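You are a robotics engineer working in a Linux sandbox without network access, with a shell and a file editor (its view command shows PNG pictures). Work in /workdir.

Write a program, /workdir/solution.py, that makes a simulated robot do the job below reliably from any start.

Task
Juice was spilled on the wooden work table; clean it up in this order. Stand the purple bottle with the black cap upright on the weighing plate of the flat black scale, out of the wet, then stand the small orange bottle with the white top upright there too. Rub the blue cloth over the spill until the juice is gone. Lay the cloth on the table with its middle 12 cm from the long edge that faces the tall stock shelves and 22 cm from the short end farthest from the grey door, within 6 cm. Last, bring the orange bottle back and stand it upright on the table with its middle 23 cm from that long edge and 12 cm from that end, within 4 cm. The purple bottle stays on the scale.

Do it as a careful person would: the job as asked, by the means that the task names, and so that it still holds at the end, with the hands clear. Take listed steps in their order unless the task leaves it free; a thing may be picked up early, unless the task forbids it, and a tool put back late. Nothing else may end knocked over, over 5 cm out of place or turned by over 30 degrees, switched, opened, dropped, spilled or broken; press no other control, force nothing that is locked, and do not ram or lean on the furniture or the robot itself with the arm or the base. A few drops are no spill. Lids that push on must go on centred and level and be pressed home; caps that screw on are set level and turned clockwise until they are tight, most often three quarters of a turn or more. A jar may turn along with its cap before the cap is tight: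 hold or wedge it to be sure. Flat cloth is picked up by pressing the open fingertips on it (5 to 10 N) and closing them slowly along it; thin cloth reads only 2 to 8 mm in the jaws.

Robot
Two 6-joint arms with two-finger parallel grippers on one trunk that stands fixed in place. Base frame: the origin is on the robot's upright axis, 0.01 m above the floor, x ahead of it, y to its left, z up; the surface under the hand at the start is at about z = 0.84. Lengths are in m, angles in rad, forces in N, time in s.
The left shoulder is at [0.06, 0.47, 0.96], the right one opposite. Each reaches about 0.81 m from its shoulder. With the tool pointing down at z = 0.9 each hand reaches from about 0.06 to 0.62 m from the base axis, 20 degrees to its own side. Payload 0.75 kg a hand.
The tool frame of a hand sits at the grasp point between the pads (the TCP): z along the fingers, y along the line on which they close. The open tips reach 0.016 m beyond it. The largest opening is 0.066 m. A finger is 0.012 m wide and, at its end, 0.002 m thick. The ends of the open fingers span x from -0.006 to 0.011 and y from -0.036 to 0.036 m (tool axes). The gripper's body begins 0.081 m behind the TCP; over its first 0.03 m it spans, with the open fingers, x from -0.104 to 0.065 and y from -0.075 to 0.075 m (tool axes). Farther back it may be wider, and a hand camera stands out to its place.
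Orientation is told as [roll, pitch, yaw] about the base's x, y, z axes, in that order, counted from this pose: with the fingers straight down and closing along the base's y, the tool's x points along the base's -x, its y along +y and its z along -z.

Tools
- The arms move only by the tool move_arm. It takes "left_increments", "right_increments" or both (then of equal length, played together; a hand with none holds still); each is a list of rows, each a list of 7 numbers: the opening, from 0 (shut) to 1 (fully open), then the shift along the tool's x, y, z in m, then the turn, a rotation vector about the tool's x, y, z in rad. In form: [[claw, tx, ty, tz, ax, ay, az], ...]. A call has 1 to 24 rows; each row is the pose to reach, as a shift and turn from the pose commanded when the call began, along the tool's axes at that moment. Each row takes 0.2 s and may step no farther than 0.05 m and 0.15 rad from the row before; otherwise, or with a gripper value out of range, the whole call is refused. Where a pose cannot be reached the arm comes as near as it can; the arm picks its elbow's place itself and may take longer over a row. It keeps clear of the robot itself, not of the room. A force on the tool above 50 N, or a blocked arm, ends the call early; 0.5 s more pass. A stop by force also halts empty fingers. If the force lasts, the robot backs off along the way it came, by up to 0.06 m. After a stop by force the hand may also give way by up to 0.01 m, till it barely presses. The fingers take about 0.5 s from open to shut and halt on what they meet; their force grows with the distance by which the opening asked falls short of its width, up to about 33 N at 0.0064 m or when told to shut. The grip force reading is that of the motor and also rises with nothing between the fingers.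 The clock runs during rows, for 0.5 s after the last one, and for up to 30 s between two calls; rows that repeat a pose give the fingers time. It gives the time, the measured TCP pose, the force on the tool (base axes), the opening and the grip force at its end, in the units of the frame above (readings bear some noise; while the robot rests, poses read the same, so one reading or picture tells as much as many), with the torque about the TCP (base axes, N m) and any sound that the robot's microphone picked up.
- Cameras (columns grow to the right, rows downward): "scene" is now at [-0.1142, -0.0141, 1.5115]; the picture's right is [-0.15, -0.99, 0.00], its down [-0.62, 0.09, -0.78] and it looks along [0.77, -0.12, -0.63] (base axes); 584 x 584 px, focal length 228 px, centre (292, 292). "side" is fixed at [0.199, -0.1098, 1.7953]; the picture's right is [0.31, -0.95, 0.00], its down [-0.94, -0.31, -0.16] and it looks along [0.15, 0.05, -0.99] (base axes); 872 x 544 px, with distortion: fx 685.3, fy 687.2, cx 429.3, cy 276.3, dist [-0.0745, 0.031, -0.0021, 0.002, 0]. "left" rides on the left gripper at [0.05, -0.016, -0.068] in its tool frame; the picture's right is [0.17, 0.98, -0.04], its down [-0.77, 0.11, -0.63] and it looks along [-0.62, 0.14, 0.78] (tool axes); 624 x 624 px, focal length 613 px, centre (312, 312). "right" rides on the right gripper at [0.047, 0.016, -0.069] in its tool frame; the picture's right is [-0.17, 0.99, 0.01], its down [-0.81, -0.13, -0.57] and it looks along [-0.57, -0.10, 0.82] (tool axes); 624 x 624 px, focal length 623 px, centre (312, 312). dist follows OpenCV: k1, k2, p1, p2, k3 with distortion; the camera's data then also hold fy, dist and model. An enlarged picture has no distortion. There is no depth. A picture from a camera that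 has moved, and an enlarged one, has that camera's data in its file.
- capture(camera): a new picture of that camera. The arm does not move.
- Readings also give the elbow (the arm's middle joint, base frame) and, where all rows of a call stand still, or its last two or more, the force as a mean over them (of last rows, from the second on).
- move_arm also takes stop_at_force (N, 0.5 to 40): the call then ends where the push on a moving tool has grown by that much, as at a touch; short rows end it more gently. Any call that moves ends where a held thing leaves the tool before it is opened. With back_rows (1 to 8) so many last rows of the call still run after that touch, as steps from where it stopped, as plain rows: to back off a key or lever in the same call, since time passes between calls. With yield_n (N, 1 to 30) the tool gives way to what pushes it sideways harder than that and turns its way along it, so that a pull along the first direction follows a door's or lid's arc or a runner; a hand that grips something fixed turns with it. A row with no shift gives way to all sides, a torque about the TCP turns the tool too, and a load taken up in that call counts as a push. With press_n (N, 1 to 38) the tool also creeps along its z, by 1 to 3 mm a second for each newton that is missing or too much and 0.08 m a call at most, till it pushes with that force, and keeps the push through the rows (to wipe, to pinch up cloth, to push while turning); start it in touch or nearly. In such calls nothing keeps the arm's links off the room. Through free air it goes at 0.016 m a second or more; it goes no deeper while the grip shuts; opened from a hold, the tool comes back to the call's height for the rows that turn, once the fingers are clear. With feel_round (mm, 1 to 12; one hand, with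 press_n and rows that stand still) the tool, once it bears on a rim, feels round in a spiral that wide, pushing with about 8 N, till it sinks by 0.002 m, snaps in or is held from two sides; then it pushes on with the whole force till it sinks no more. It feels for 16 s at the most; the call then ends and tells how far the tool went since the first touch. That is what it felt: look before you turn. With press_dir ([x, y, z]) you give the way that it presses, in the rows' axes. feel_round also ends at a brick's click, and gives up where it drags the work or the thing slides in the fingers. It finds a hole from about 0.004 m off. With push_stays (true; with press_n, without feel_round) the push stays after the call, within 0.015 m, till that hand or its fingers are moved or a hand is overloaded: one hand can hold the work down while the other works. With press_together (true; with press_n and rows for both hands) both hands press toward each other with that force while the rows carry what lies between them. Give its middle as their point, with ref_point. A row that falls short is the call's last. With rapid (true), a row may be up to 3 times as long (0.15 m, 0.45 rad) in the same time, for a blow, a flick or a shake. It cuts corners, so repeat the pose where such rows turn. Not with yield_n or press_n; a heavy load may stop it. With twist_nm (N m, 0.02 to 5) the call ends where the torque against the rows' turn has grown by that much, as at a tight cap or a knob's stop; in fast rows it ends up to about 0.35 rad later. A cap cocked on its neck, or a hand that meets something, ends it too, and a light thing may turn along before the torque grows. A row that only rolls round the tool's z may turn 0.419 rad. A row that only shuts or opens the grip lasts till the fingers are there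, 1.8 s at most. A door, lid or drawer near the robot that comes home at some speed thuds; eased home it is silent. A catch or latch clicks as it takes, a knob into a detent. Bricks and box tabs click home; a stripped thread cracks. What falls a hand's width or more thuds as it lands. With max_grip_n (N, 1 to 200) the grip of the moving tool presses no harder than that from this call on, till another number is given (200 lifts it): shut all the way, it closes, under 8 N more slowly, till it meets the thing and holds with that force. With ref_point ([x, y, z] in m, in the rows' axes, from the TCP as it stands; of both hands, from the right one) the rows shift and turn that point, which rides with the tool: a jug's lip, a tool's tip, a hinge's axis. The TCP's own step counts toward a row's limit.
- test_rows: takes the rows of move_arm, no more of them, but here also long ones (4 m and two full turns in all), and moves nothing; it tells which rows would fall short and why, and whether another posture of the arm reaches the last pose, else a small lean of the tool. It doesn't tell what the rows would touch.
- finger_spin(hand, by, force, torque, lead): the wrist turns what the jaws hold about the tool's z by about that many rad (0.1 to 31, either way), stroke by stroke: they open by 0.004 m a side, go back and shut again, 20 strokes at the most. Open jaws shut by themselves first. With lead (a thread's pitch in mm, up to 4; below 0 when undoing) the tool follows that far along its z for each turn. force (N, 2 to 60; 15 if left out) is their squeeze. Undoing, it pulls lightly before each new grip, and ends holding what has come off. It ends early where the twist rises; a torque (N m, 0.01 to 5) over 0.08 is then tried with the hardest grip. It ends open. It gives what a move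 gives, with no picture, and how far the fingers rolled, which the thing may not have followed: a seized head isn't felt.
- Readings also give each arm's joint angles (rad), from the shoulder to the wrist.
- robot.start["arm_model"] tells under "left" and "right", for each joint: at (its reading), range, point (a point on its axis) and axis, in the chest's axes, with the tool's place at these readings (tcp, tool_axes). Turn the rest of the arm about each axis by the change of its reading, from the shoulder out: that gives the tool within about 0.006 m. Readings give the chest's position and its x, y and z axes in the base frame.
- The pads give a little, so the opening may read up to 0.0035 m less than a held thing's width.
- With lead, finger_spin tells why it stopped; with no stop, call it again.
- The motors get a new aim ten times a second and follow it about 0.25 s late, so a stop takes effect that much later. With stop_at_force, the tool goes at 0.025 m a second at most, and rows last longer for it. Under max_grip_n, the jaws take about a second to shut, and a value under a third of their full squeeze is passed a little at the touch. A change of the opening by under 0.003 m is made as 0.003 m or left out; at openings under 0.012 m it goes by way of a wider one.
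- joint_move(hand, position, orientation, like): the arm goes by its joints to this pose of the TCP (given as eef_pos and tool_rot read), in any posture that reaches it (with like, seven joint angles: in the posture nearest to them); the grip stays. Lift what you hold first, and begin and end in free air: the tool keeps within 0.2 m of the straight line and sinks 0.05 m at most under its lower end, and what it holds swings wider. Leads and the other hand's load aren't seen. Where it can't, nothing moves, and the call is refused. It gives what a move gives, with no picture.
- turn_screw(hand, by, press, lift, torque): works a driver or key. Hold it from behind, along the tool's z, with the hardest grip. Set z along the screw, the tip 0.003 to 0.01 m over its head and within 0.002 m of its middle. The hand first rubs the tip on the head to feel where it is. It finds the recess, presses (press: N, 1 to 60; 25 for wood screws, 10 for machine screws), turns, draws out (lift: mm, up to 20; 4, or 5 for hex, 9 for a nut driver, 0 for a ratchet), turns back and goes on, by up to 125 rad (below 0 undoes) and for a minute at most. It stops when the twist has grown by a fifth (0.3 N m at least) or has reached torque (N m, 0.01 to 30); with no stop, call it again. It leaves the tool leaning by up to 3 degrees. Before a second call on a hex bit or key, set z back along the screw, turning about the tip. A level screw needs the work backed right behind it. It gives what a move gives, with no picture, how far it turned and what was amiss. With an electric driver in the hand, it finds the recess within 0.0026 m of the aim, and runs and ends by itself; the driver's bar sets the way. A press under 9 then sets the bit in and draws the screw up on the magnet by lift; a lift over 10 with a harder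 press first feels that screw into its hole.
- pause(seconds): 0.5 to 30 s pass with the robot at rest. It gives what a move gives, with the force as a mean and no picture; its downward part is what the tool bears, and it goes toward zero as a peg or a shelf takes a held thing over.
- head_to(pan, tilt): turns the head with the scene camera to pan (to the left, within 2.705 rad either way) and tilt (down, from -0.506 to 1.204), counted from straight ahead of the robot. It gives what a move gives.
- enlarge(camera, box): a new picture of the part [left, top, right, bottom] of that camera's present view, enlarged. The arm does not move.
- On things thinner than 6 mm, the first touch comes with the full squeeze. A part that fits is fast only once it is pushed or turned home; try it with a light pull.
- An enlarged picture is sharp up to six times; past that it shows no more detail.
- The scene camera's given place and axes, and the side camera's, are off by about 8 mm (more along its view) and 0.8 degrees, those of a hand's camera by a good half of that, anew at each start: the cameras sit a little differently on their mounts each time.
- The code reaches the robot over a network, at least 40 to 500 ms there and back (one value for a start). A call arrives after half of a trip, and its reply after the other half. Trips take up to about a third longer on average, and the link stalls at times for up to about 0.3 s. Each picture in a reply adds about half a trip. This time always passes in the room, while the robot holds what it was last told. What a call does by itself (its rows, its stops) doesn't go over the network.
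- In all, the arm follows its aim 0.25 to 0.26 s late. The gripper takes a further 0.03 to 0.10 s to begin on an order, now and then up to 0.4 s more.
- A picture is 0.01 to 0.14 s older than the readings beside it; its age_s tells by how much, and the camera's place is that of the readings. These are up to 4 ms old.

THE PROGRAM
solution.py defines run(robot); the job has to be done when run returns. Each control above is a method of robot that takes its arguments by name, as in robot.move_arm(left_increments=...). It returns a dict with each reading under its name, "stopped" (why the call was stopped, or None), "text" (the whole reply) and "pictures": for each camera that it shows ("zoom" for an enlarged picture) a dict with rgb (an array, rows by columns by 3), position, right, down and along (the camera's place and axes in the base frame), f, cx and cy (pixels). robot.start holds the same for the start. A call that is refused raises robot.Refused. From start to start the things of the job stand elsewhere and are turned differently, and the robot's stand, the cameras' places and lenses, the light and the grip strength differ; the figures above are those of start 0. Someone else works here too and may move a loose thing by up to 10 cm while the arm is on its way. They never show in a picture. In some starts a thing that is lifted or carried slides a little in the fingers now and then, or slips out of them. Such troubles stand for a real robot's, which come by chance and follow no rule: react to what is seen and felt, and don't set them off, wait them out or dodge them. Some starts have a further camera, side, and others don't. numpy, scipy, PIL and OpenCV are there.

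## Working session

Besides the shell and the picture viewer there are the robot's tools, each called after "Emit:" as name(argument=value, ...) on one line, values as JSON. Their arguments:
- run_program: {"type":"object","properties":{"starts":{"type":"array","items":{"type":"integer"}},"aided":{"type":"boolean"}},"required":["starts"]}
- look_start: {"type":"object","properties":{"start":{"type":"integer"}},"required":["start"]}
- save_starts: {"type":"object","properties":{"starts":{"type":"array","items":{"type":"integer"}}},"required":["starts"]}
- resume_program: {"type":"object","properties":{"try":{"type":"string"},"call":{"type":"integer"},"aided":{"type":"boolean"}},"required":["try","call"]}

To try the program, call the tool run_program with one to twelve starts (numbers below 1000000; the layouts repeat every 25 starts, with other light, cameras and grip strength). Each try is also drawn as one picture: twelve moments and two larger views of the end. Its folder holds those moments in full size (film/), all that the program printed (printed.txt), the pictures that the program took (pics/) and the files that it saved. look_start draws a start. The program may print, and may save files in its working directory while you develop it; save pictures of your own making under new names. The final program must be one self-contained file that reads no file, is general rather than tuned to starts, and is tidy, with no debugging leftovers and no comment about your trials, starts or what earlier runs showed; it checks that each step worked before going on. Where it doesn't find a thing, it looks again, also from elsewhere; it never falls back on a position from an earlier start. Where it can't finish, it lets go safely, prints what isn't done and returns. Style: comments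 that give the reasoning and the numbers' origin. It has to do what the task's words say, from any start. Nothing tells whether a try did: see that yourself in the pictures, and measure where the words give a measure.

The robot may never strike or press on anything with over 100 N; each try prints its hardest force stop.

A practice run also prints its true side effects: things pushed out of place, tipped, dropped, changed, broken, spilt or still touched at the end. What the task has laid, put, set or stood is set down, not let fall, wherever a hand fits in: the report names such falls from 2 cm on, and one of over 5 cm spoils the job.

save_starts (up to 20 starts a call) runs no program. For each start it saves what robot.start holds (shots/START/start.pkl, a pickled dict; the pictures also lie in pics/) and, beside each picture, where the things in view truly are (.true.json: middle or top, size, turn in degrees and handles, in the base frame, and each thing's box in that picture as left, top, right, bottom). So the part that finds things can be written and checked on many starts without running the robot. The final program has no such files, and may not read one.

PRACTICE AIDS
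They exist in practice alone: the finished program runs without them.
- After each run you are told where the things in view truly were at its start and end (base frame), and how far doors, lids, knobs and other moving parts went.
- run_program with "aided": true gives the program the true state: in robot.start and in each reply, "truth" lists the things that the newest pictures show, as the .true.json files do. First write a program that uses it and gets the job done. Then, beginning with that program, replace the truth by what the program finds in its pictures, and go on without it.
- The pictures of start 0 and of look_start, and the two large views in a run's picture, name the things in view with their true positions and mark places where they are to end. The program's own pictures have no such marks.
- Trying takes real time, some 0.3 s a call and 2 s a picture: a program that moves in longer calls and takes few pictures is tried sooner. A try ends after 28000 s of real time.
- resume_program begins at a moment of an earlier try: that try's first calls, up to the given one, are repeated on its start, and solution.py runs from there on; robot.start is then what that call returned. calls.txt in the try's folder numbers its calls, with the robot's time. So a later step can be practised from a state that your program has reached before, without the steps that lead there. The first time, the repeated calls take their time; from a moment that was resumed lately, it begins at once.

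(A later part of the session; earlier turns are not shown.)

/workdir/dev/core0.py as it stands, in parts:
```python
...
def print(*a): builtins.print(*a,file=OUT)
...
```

```bash
cd /workdir && ls . dev runs shots | head -120 && cat dev/core0.py
```

```text
.:
__pycache__
dev
pics
runs
shots
solution.py
start0

dev:
aided1.py
aided2.py
aided3.py
core0.py
kin.py
m_scene1.png
m_side1.png
m_side2.png
mont.py
o.png
out.sh
resid.py
summ.py
tips.py

runs:
002_start0
003_start0
004_start0
005_start3
006_start3
007_start3
008_start0
008_start1
008_start2
008_start5
009_start28
009_start31
009_start37
009_start39
009_start4
009_start7
009_start8
009_start9

shots:
0
1
10
11
12
13
14
2
3
4
5
6
7
8
9
import numpy as np, pickle, time, cv2
from scipy.spatial.transform import Rotation as Rot
R0=np.diag([-1.,1,-1]); UP=np.array([0,0,1.])
def rot(rpy): return Rot.from_euler('xyz',rpy).as_matrix()@R0
def rpy(R): return Rot.from_matrix(R@R0).as_euler('xyz')
def tool(az,lean): return rot([0,-lean,az])
LOG=[]
OUT=open('out.txt','w',buffering=1)
import builtins
def print(*a): builtins.print(*a,file=OUT)
class Arm:
    def __init__(s,robot,h):
        s.robot=robot; s.h=h; s.sh=np.array([0.06,0.47 if h=='left' else -0.47,0.96]); s.claw=1.
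        s.read(robot.start); s.cp,s.cR=s.p.copy(),s.R.copy()
    def read(s,r):
        h=s.h; s.r=r; s.p=np.array(r[h+'_eef_pos']); s.R=rot(r[h+'_tool_rot']); s.F=np.array(r[h+'_contact_force']); s.w=r[h+'_width']; s.q=r[h+'_joint angles']
    def show(s,tag):
        r=s.r;h=s.h
        extra=[l for l in r['text'].split('\n') if not l.startswith(('t:','left_','right_','chest','head','left joints','right joints'))]
        print(f"{tag:10s} t={r['t']} p={s.p} cmd-p={((s.cp-s.p)*1000).round(1)} rot={r[h+'_tool_rot']} F={s.F} w={s.w} g={r[h+'_finger_force']} {extra}")
    def rows(s,poses,**kw):
        rows=[[float(c),*(s.cR.T@(p-s.cp)).tolist(),*Rot.from_matrix(s.cR.T@R).as_rotvec().tolist()] for p,R,c in poses]
        r=s.robot.move_arm(**{s.h+'_increments':rows},**kw); s.read(r)
        s.cp,s.cR,s.claw=np.array(poses[-1][0]),poses[-1][1],poses[-1][2]
        if r['stopped']: s.cp,s.cR=s.p.copy(),s.R.copy(); print('STOP',r['stopped'])
        return r
    def go(s,p,R=None,claw=None,step=0.04,hold=0,**kw):
        p=np.array(p,float); R=s.cR if R is None else R; claw=s.claw if claw is None else claw
        rv=Rot.from_matrix(s.cR.T@R).as_rotvec()
        n=max(1,int(np.ceil(max(np.linalg.norm(p-s.cp)/step,np.linalg.norm(rv)/0.13))))
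        P=[(s.cp+(p-s.cp)*i/n,s.cR@Rot.from_rotvec(rv*i/n).as_matrix(),claw) for i in range(1,n+1)]
        P+=[P[-1]]*hold
        for i in range(0,len(P),24): r=s.rows(P[i:i+24],**kw)
        return r
    def jm(s,p,R):
        r=s.robot.joint_move(hand=s.h,position=list(map(float,p)),orientation=rpy(R).tolist(),like=s.q); s.read(r); s.cp,s.cR=np.array(p,float),R
    def az(s,p): return np.arctan2(p[1]-s.sh[1],p[0]-s.sh[0])
    def lean(s,p,lo=0):
        for l in np.arange(lo,1.0,0.02):
            if np.linalg.norm(p-0.2*tool(s.az(p),l)[:,2]-s.sh)<0.59: return l
        return 1.0
    def press(s,n,k=8,**kw):
        r=s.rows([(s.cp,s.cR,s.claw)]*k,press_n=n,press_dir=(s.cR.T@-UP).tolist(),**kw); return r
    def park(s):
        y=0.44 if s.h=='left' else -0.44
        s.go([s.cp[0],s.cp[1],max(s.cp[2],1.06)] if np.linalg.norm((s.cp-s.sh)[:2])<0.48 else s.sh*[1,1,0]+(s.cp-s.sh)*[1,1,0]/np.linalg.norm((s.cp-s.sh)[:2])*0.48+[0,0,1.06])
        s.go([0.32,y,1.12],tool(0,0))
def snap(robot,cam,tag,arm=None,box=None):
    r=robot.enlarge(camera=cam,box=box) if box is not None else robot.capture(camera=cam)
    p=r['pictures']['zoom' if box is not None else cam]
    T={t['name']:t for t in r.get('truth',[])}
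    LOG.append(dict(tag=tag,cam=cam,pic=p,truth=T,p=None if arm is None else arm.p,R=None if arm is None else arm.R,w=None if arm is None else arm.w))
    return p,T
def proj(p,X):
    d=np.asarray(X)-p['position']; z=d@p['along']; return np.stack([p['cx']+p['f']*(d@p['right'])/z,p['cy']+p['f']*(d@p['down'])/z],-1)
def boxof(p,pts,least=0):
    u=proj(p,np.array(pts)); lo,hi=u.min(0),u.max(0); c=(lo+hi)/2; h=max((hi-lo).max(),least)/2
    return [int(c[0]-h),int(c[1]-h),int(c[0]-h)+int(2*h),int(c[1]-h)+int(2*h)]
def dump(): pickle.dump(LOG,open('log.pkl','wb'))
```

```bash
cd /workdir && cat dev/aided3.py; cat dev/mont.py; cat dev/resid.py; cat dev/out.sh; nproc
```

```text
def run(robot):
    try: main(robot)
    finally: dump()
def main(robot):
    T={t['name']:t for t in robot.start['truth']}
    zt=T['work table']['top'][2]; print('table',zt)
    L,Rr=Arm(robot,'left'),Arm(robot,'right')
    L.park();Rr.park(); L.jm(L.cp,L.cR); Rr.jm(Rr.cp,Rr.cR)
    robot.head_to(pan=0.,tilt=0.87)
    S,_=snap(robot,'scene','full')
    wide=boxof(S,[[0.22,0.45,zt],[0.22,-0.52,zt],[0.8,0,zt]])
    snap(robot,'scene','wide',box=wide)
    ya=np.radians(T['work table']['yaw']+180); ex=np.array([np.cos(ya),np.sin(ya),0]); ey=np.array([ex[1],-ex[0],0])
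    corner=np.array(T['work table']['top'])-0.95*ex-0.14*ey; print('corner',corner)
    tp=lambda side,end: corner+ey*side+ex*end
    spill=tp(0.28,0.11)
    box=boxof(S,[tp(0,0),tp(0.42,0),tp(0.2,0.38)])
    near=lambda c,r=0.09: boxof(S,[c+[0,r,0.03],c+[0,-r,0.03]])
    def tr(n,a=L): return [t for t in a.r['truth'] if t['name']==n][0]
    def foot(n,a): t=tr(n,a); return np.array([*t['centre'][:2],t['foot_top_z'][0]])
    snap(robot,'scene','spill0',box=near(spill,0.15))
    def move(a,n,to,h,top,lean0,views):
        a.go(a.cp); c=foot(n,a); snap(robot,'scene','near '+n[:4],box=near(c))
        lean=max(a.lean(c+[0,0,h+0.07],lean0),a.lean(to+[0,0,h+0.07],lean0)); print('==',n,a.h,lean,c,to)
        R=tool(a.az(c),lean); out=np.array([np.cos(a.az(c)),np.sin(a.az(c)),0])
        a.go(c+[0,0,0.24]-0.09*out,R,claw=0.5); snap(robot,a.h,'cal',a)
        for k,(b,u) in enumerate(views):
            c=foot(n,a); print('view',c); a.go(c+[0,0,u]-b*out,claw=1,hold=1); snap(robot,a.h,f'v{k} '+n[:4],a)
        c=foot(n,a)
        print('view',c)
        if top>0.1: a.go(c+[0,0,0.14])
        a.go(c+[0,0,h+0.015],step=0.02); a.go(c+[0,0,h]); a.show('down'); snap(robot,a.h,'at '+n[:4],a)
        a.go(a.cp,claw=0,max_grip_n=20); a.show('shut'); z0=a.p[2]-c[2]; print(tr(n,a))
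        a.go([a.cp[0],a.cp[1],max(c[2],to[2])+z0+0.048],step=0.02); a.show('lift'); print(tr(n,a)); snap(robot,'scene','held',a,box=wide)
        a.go([to[0],to[1],a.cp[2]],tool(a.az(to),lean),step=0.025); a.show('over'); print(tr(n,a)); snap(robot,a.h,'over '+n[:4],a); snap(robot,'scene','held',a,box=wide)
        hist=[]
        for i in range(6):
            z=a.p[2]; a.press(4,8 if i==0 else 3); hist.append((round(1000*(a.p[2]-z),1).item(),a.F[2].item()))
            if abs(z-a.p[2])<0.0005: break
        a.cp[2]=a.p[2]-0.003
        print(hist); a.show('set'); print(tr(n,a))
        a.rows([(a.cp+[0,0,0.003],a.cR,k) for k in np.linspace(a.w/0.066,1,4)]); a.show('open'); print(tr(n,a))
        out=np.array([np.cos(a.az(to)),np.sin(a.az(to)),0])
        a.go(to+[0,0,top+0.07]-0.04*out,step=0.03); a.go(to+[0,0,0.24]-0.09*out); a.park(); a.jm(a.cp,a.cR); print(tr(n,a)); snap(robot,'scene','wide',box=wide)
    pan=np.array(T['table scale pan']['top'])
    relay=tp(0.39,0.08)
    VP=[(0.07,0.19),(0.035,0.15)]; VO=[(0.08,0.13),(0.05,0.075)]
    move(Rr,'talc bottle',pan+[0.032,-0.025,0],0.06,0.12,0.1,VP)
    move(L,'guest shampoo bottle',relay,0.029,0.085,0.35,VO)
    move(Rr,'guest shampoo bottle',pan+[-0.038,0.018,0],0.029,0.085,0.35,VO)
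    snap(robot,'scene','spill1',box=near(spill,0.15))
    def cloth():
        t=tr('blue cleaning cloth',a); print('   cloth',t['centre'],t['top_z'],t['lies_open']); c=np.array(t['centre']); c[2]=zt; return c
    dn=lambda:(a.cR.T@-UP).tolist()
    a=Rr; c=cloth()
    def touch(n):
        for i in range(4):
            z=a.p[2]; a.press(n,8 if i==0 else 3)
            if abs(z-a.p[2])<0.0005: break
        a.cp[2]=a.p[2]-0.003; return a.p[2]
    def toward(a,c,d): v=(a.sh-c)*[1,1,0]; return c+v/np.linalg.norm(v)*d
    if L.lean(toward(L,c,0.015)+[0,0,0.06])>0.55:
        g=toward(a,c,0.02); st=np.array([0.46,0.02,zt]); e=g+st-c; lean=max(a.lean(g+[0,0,0.06]),a.lean(e+[0,0,0.06])); print('slide',lean)
        a.go(toward(a,g,0.07)+[0,0,0.26],tool(a.az(g),lean),claw=0.6); a.go(g+[0,0,0.08]); a.go(g+[0,0,0.035]); touch(4); a.show('touch')
        a.go(a.cp+e-g,step=0.008,press_n=3,press_dir=dn()); a.show('slid'); cloth()
        a.go(a.cp+[0,0,0.07]); a.go(toward(a,a.cp,0.05)+[0,0,0.17]); a.park(); c=cloth()
    a=L
    def pinch(g):
        lean=a.lean(g+[0,0,0.06]); print('lean',lean,a.h)
        az=a.az(g); out=np.array([np.cos(az),np.sin(az),0]); R=tool(az,lean)
        rolled=lambda r: Rot.from_rotvec(out*r).as_matrix()@R
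        a.go(g-0.07*out+[0,0,0.2],rolled(0.15),claw=1); a.go(g+[0,0,0.08]); H=[];RR=[]
        for r in (0.17,-0.17):
            Z=[]
            for claw in (1,0.2):
                a.go(g+[0,0,0.06],rolled(r)); a.go(g+[0,0,0.032],claw=claw,step=0.01); Z.append(touch(5))
            H.append(Z[0]-Z[1]); RR.append(a.R[2,1])
        r0=np.mean(RR)+(H[1]-H[0])/(0.066*0.8); print('roll',r0,RR,H)
        a.go(g+[0,0,0.06],rolled(r0)); a.go(g+[0,0,0.032],claw=1,step=0.01); touch(8); a.show('press0'); cloth()
        a.rows([(a.cp,a.cR,k) for k in np.linspace(1,0,20)]+[(a.cp,a.cR,0)]*2,press_n=8,press_dir=dn(),max_grip_n=200); a.show('pinch'); cloth(); snap(robot,a.h,'pinch',a)
        if a.r['stopped']: a.rows([(a.cp,a.cR,k) for k in np.linspace(a.w/0.066,0,6)]+[(a.cp,a.cR,0)]*2,press_n=8,press_dir=dn()); a.show('pinch2')
        a.go(a.cp+[0,0,0.04],step=0.015); a.show('lift'); cloth()
    pinch(toward(a,c,0.015))
    if a.w<0.0008: pinch(toward(a,cloth(),0.03))
    if a.w<0.0008: return
    R=tool(a.az(spill),a.lean(spill+[0.03,-0.04,0.03]))
    for k in range(2):
        a.go(spill+[0,0,0.055],R,step=0.02); touch(4); a.show('press'); cloth()
        p0=a.cp.copy(); W=[]
        for i,u in enumerate(np.linspace(-0.036,0.036,5)):
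            for v in (-0.04,0.04)[::1 if i%2 else -1]: W.append([u,v,0] if k==0 else [v,u,0])
        W=np.array([[0,0,0]]+W+[[0,0,0]]); d=np.r_[0,np.cumsum(np.linalg.norm(np.diff(W,axis=0),axis=1))]; t=np.arange(0.01,d[-1],0.011)
        W=np.stack([np.interp(t,d,W[:,i]) for i in range(3)],1)
        for i in range(0,len(W),24):
            a.rows([(p0+w,a.cR,0) for w in W[i:i+24]],press_n=4,press_dir=dn()); a.show('rub'); cloth()
            if a.r['stopped']: break
        a.go(a.cp+[0,0,0.04],step=0.02); g=tp(0.11,0.22); a.go(g+[0,0,0.055],step=0.025); a.jm(a.cp,a.cR); a.show('aside'); cloth(); snap(robot,'scene','crub',box=near(spill,0.15))
    full=int(round(pan[0]*1000))%2; print('FULL',full)
    if full:
        a.go(g+[0,0,0.14],step=0.02); cloth(); snap(robot,'scene','chang',box=box); a.go(g+[0,0,0.04],step=0.008); cloth()
    touch(4); a.show('lay'); cloth(); snap(robot,'scene','clay',box=box); a.rows([(a.cp,a.cR,k) for k in np.linspace(0.1,0.8,10)],press_n=3,press_dir=dn()); cloth(); a.go(a.cp+[0,0,0.06],step=0.02); a.go(a.cp+[-0.04,0.03,0.1]); cloth(); a.park()
    snap(robot,'scene','spill2',box=near(spill,0.15)); snap(robot,'scene','wide',box=wide)
    move(Rr,'guest shampoo bottle',tp(0.23,0.12),0.029,0.085,0.35,VO)
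import sys,pickle,cv2,numpy as np,re
run=sys.argv[1]; pat=sys.argv[2] if len(sys.argv)>2 else '.'; S=int(sys.argv[3]) if len(sys.argv)>3 else 390; n=int(sys.argv[4]) if len(sys.argv)>4 else 4
ims=[]
for r in run.split(','):
  import glob
  for d in sorted(glob.glob(f'runs/{r}_*')):
    for i,e in enumerate(pickle.load(open(d+'/log.pkl','rb'))):
        if not re.search(pat,e['cam']+':'+e['tag']): continue
        im=cv2.resize(e['pic']['rgb'][:,:,::-1],(S,S),interpolation=cv2.INTER_AREA); cv2.putText(im,f"{d[5:]} {i} {e['tag']}",(4,14),0,0.45,(0,255,255),1); ims.append(im)
while len(ims)%n: ims.append(ims[0]*0)
cv2.imwrite('dev/o.png',np.vstack([np.hstack(ims[i:i+n]) for i in range(0,len(ims),n)]))
import sys,pickle,cv2,numpy as np,glob
rows=[]
for d in sorted(glob.glob(f'runs/{sys.argv[1]}_*')):
    L=[e for e in pickle.load(open(d+'/log.pkl','rb')) if e['tag'] in('spill1','crub','spill2')]
    ims=[]
    for e in [L[0],L[1],L[-1]]:
        im=e['pic']['rgb'][170:470,150:450].astype(np.float32)
        l=np.log(cv2.GaussianBlur(im,(0,0),1.5)+2); l-=np.median(l.reshape(-1,3),0); g=l.mean(2,keepdims=True)
        ims.append(np.clip(128+g*300+(l-g)*1500,0,255).astype(np.uint8)[:,:,::-1])
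    rows.append(np.vstack(ims))
cv2.imwrite('dev/o.png',np.hstack(rows))
sed -E "s/cmd-p=[^]]*]//; s/\{'name': '[a-z ]*', 'centre': /      /; s/'size': [^]]*], //; s/, 'box.*//; s/'foot_top_z': //" runs/$1*/out.txt | cut -c1-${2:-150}
2
```

```bash
cd /workdir && python3 dev/resid.py 009 && python3 -c "
import cv2
im=cv2.imread('dev/o.png'); print(im.shape); cv2.imwrite('dev/o.png',cv2.resize(im,None,fx=0.75,fy=0.75,interpolation=cv2.INTER_AREA))"
```

```text
(900, 2400, 3)
```

View /workdir/dev/o.png

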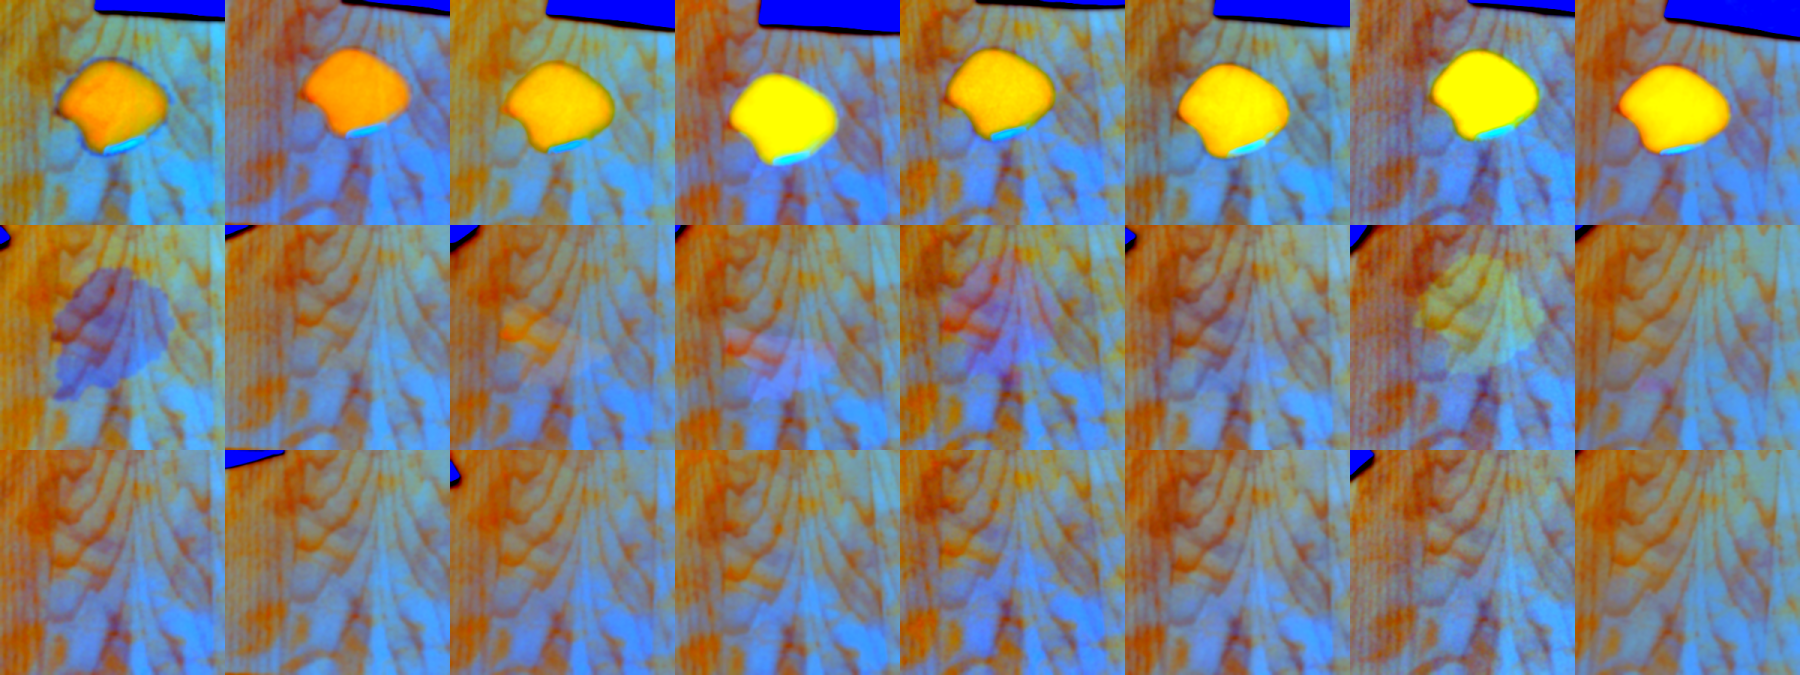

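```bash
cd /workdir && cat > dev/ds.py <<'EOF'
import pickle,glob,numpy as np,cv2
def runs(pat='00[89]'):
    for d in sorted(glob.glob(f'/workdir/runs/{pat}_*')):
        try: yield d.split('/')[-1],pickle.load(open(d+'/log.pkl','rb'))
        except FileNotFoundError: pass
def mont(ims,n,S=None,fn='/workdir/dev/o.png'):
    if S: ims=[cv2.resize(i,(S,int(S*i.shape[0]/i.shape[1])),interpolation=cv2.INTER_AREA) for i in ims]
    ims=[np.dstack([i]*3) if i.ndim==2 else i for i in ims]
    ims=list(ims)
    while len(ims)%n: ims.append(ims[0]*0)
    cv2.imwrite(fn,np.vstack([np.hstack(ims[i:i+n]) for i in range(0,len(ims),n)])[:,:,::-1])
def lab(im,t):
    im=np.ascontiguousarray(im); cv2.putText(im,t,(4,14),0,0.5,(255,255,0),1); return im
EOF
cd dev && python3 -c "
from ds import *
ims=[]
for n,L in runs():
    e=[e for e in L if e['tag']=='wide'][0]
    ims.append(lab(e['pic']['rgb'].copy(),n)); print(n,e['pic']['f'],e['pic']['position'],e['pic']['along'],list(e['pic'].keys()))
mont(ims,4,480)
"
```

```text
008_start0 434.9 [-1.2310e-01 -1.0000e-04  1.4944e+00] [ 6.455e-01 -7.000e-04 -7.638e-01] ['position', 'right', 'down', 'along', 'f', 'cx', 'cy', 'age_s', 'rgb']
008_start1 433.0 [-0.123  -0.      1.4944] [ 0.6454  0.     -0.7638] ['position', 'right', 'down', 'along', 'f', 'cx', 'cy', 'age_s', 'rgb']
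008_start2 430.9 [-1.2310e-01 -2.0000e-04  1.4943e+00] [ 0.6446 -0.0011 -0.7645] ['position', 'right', 'down', 'along', 'f', 'cx', 'cy', 'age_s', 'rgb']
008_start5 431.7 [-0.123  -0.      1.4945] [ 6.459e-01  1.000e-04 -7.634e-01] ['position', 'right', 'down', 'along', 'f', 'cx', 'cy', 'age_s', 'rgb']
009_start28 426.9 [-1.2290e-01 -1.0000e-04  1.4945e+00] [ 6.466e-01 -3.000e-04 -7.628e-01] ['position', 'right', 'down', 'along', 'f', 'cx', 'cy', 'age_s', 'rgb']
009_start31 430.5 [-1.2290e-01  1.0000e-04  1.4945e+00] [ 6.466e-01  4.000e-04 -7.628e-01] ['position', 'right', 'down', 'along', 'f', 'cx', 'cy', 'age_s', 'rgb']
009_start37 425.8 [-1.2320e-01 -2.0000e-04  1.4942e+00] [ 0.6444 -0.0014 -0.7647] ['position', 'right', 'down', 'along', 'f', 'cx', 'cy', 'age_s', 'rgb']
009_start39 432.5 [-1.2310e-01  1.0000e-04  1.4943e+00] [ 0.6443  0.0009 -0.7647] ['position', 'right', 'down', 'along', 'f', 'cx', 'cy', 'age_s', 'rgb']
009_start4 431.8 [-1.2310e-01  1.0000e-04  1.4944e+00] [ 0.6448  0.0011 -0.7643] ['position', 'right', 'down', 'along', 'f', 'cx', 'cy', 'age_s', 'rgb']
009_start7 433.3 [-1.2320e-01  1.0000e-04  1.4943e+00] [ 0.6444  0.0009 -0.7647] ['position', 'right', 'down', 'along', 'f', 'cx', 'cy', 'age_s', 'rgb']
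009_start8 432.6 [-1.2290e-01 -1.0000e-04  1.4945e+00] [ 6.467e-01 -6.000e-04 -7.627e-01] ['position', 'right', 'down', 'along', 'f', 'cx', 'cy', 'age_s', 'rgb']
009_start9 428.5 [-0.1231 -0.      1.4944] [ 6.448e-01  1.000e-04 -7.644e-01] ['position', 'right', 'down', 'along', 'f', 'cx', 'cy', 'age_s', 'rgb']
```

View /workdir/dev/o.png

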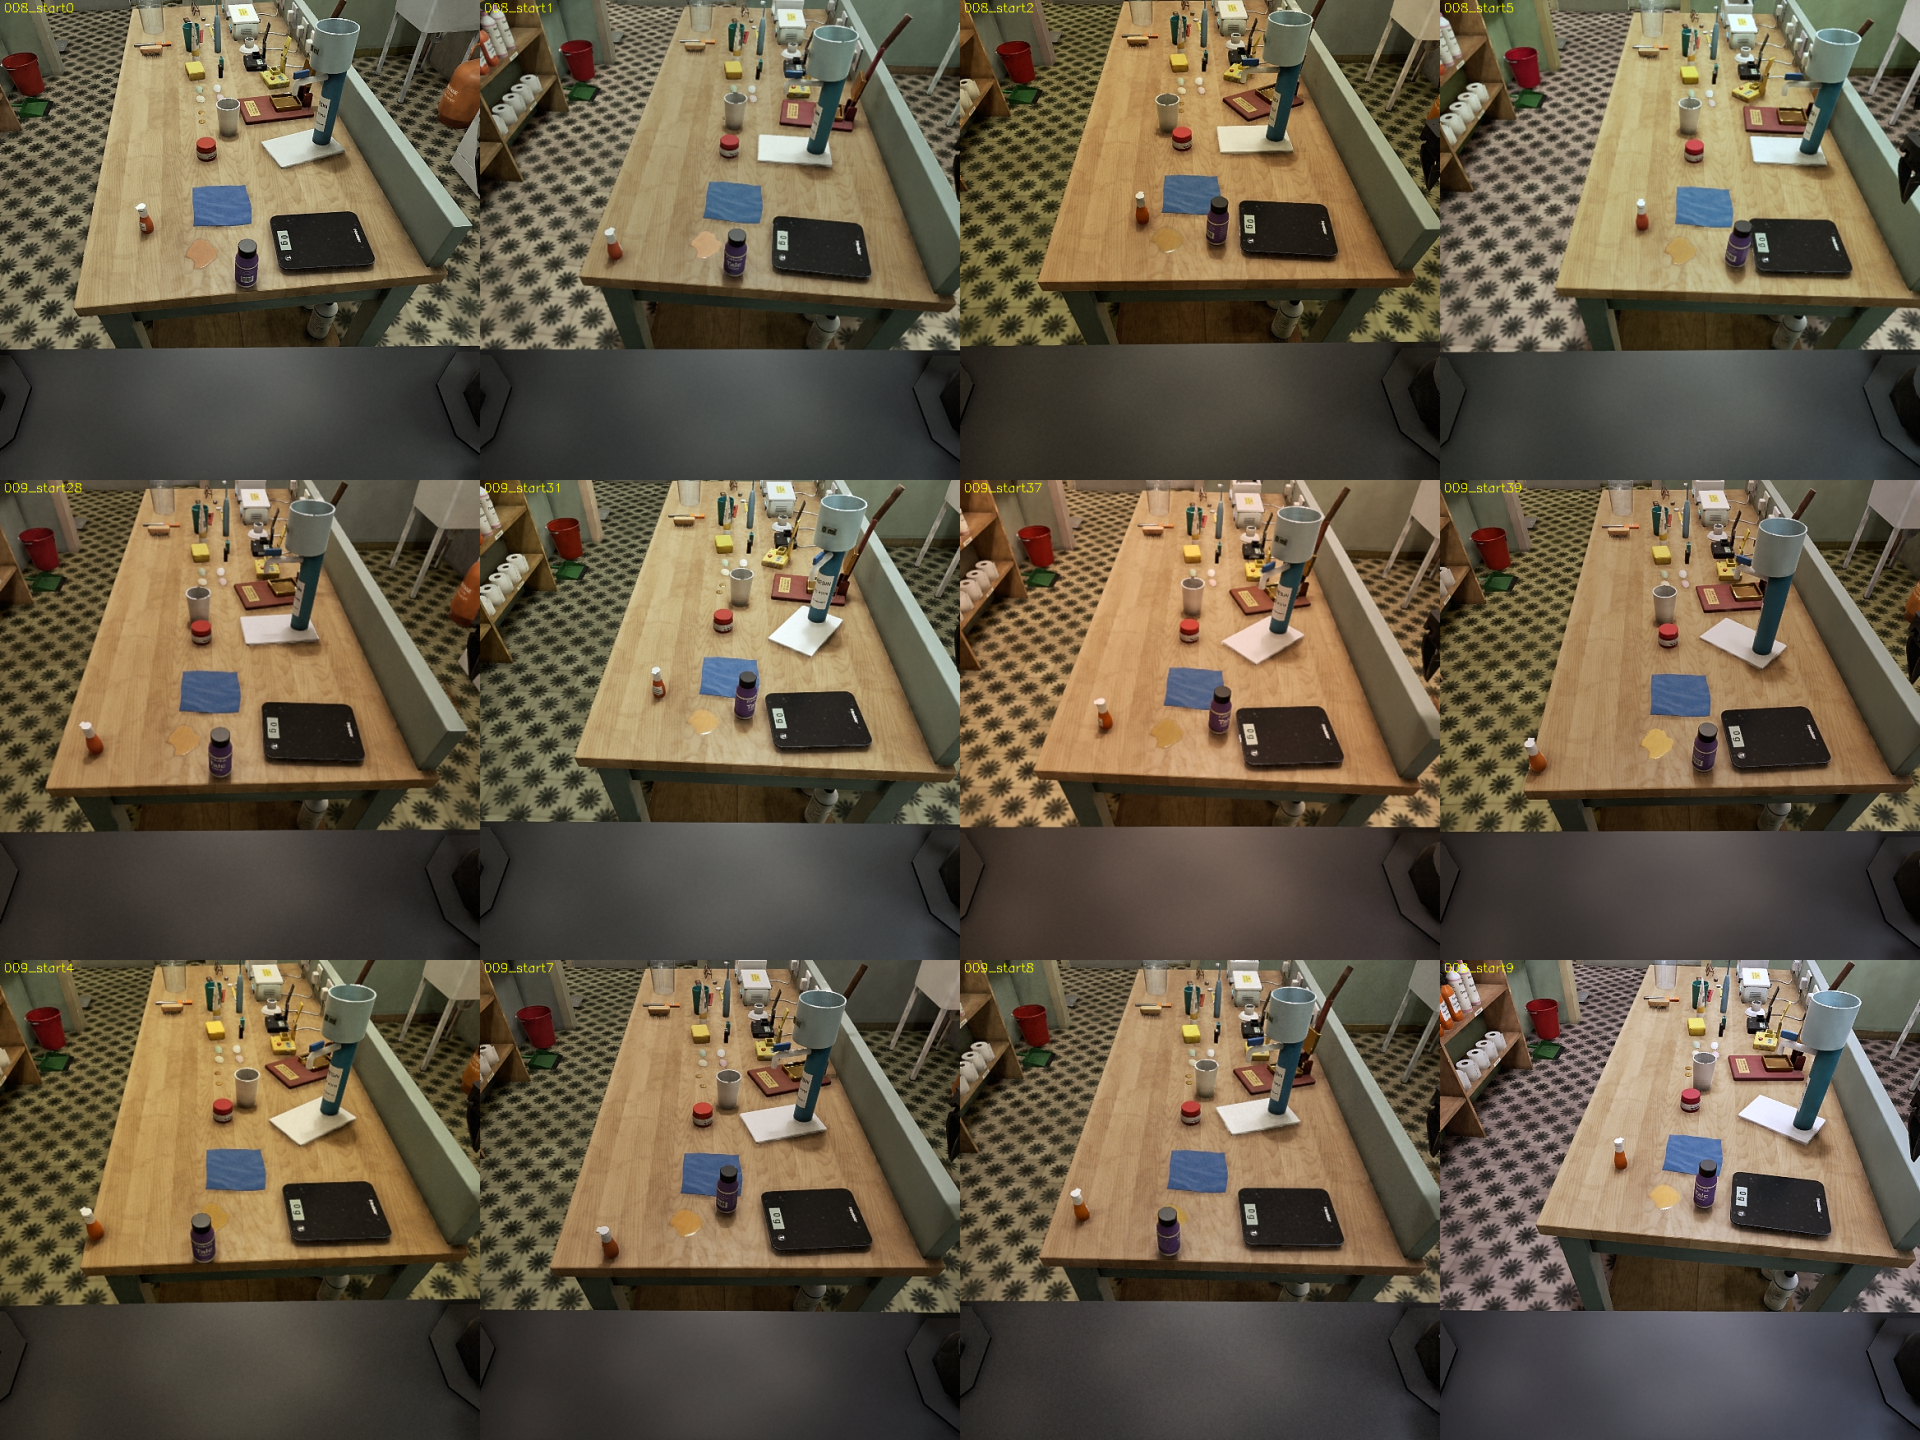

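```bash
cd /workdir/dev && python3 -c "
from ds import *
ims=[]
for n,L in list(runs())[2:12:2]:
    E=[e for e in L if e['cam']!='scene']
    for t in ['cal','v0 talc','v1 talc','at talc','v0 gues','v1 gues','at gues']:
        e=[e for e in E if e['tag']==t][0]
        ims.append(lab(e['pic']['rgb'].copy(),n+t))
mont(ims,7,270)
"
```

```text
(no output)
```

View /workdir/dev/o.png

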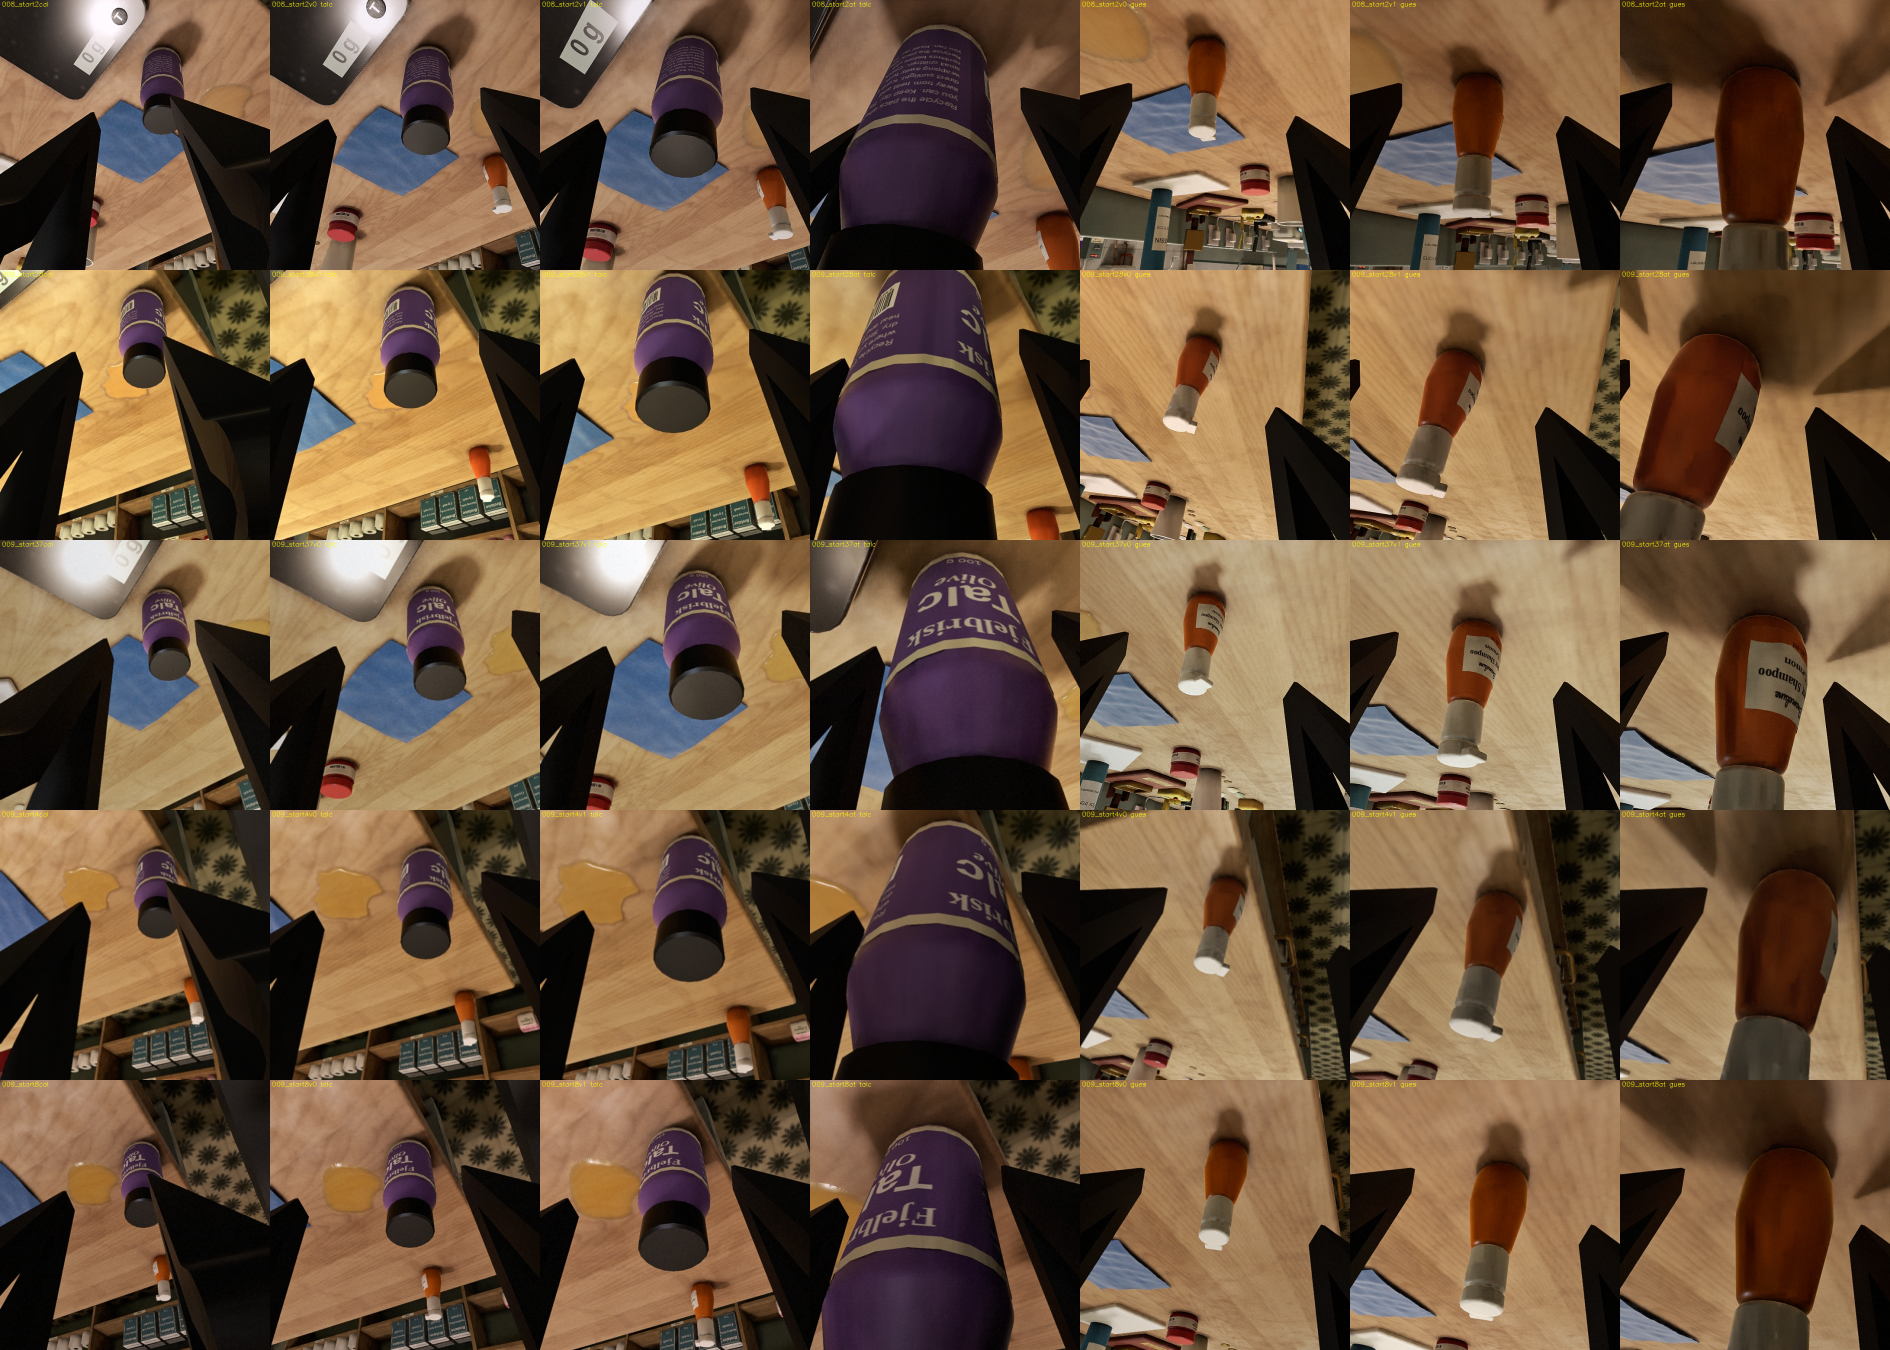

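```bash
cd /workdir/dev && cat > feat.py <<'EOF'
from ds import *
def feats(rgb,s=1.0):
    l=np.log(cv2.GaussianBlur(rgb.astype(np.float32),(0,0),s)+4)
    return np.dstack([l[...,0]-l[...,1],l[...,2]-l[...,1],l[...,1]])
def wood(F):
    m=(F[...,0]>0.03)&(F[...,0]<0.6)&(F[...,1]<-0.1)&(F[...,2]>np.log(70))
    return np.median(F[m],0)
if __name__=='__main__':
  ims=[]
  for n,L in list(runs()):
    for t in ['wide','v0 talc','v0 gues']:
        e=[e for e in L if e['tag']==t][0]
        F=feats(e['pic']['rgb']); w=wood(F); print(n,t,e['cam'],w.round(2)); D=F-w
        v=np.dstack([128+D[...,0]*200,128+D[...,2]*50,128+D[...,1]*100]).clip(0,255).astype(np.uint8)
        if t=='wide': v=v[130:430,60:460]
        ims.append(cv2.resize(v,(310,310)))
  mont(ims,6)
EOF
python3 feat.py
```

```text
008_start0 wide scene [ 0.1  -0.28  4.98]
008_start0 v0 talc right [ 0.28 -0.36  4.87]
008_start0 v0 gues left [ 0.22 -0.23  5.01]
008_start1 wide scene [ 0.09 -0.27  4.93]
008_start1 v0 talc right [ 0.14 -0.33  4.99]
008_start1 v0 gues left [ 0.19 -0.36  5.04]
008_start2 wide scene [ 0.14 -0.46  4.78]
008_start2 v0 talc right [ 0.27 -0.29  4.85]
008_start2 v0 gues left [ 0.28 -0.39  4.88]
008_start5 wide scene [ 0.09 -0.31  5.04]
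008_start5 v0 talc right [ 0.17 -0.41  5.14]
008_start5 v0 gues left [ 0.21 -0.4   5.08]
009_start28 wide scene [ 0.2  -0.39  4.82]
009_start28 v0 talc right [ 0.24 -0.56  5.15]
009_start28 v0 gues left [ 0.24 -0.41  5.03]
009_start31 wide scene [ 0.12 -0.3   5.07]
009_start31 v0 talc right [ 0.17 -0.33  5.09]
009_start31 v0 gues left [ 0.23 -0.33  5.27]
009_start37 wide scene [ 0.23 -0.35  4.83]
009_start37 v0 talc right [ 0.2  -0.38  4.96]
009_start37 v0 gues left [ 0.14 -0.28  5.06]
009_start39 wide scene [ 0.19 -0.36  4.82]
009_start39 v0 talc right [ 0.13 -0.28  4.9 ]
009_start39 v0 gues left [ 0.21 -0.35  5.03]
009_start4 wide scene [ 0.15 -0.48  4.76]
009_start4 v0 talc right [ 0.28 -0.43  4.88]
009_start4 v0 gues left [ 0.2  -0.33  4.96]
009_start7 wide scene [ 0.19 -0.32  4.83]
009_start7 v0 talc right [ 0.24 -0.32  4.89]
009_start7 v0 gues left [ 0.23 -0.37  4.94]
009_start8 wide scene [ 0.19 -0.29  4.84]
009_start8 v0 talc right [ 0.31 -0.32  4.77]
009_start8 v0 gues left [ 0.26 -0.35  4.83]
009_start9 wide scene [ 0.14 -0.18  5.12]
009_start9 v0 talc right [ 0.23 -0.33  5.05]
009_start9 v0 gues left [ 0.08 -0.38  5.14]
```

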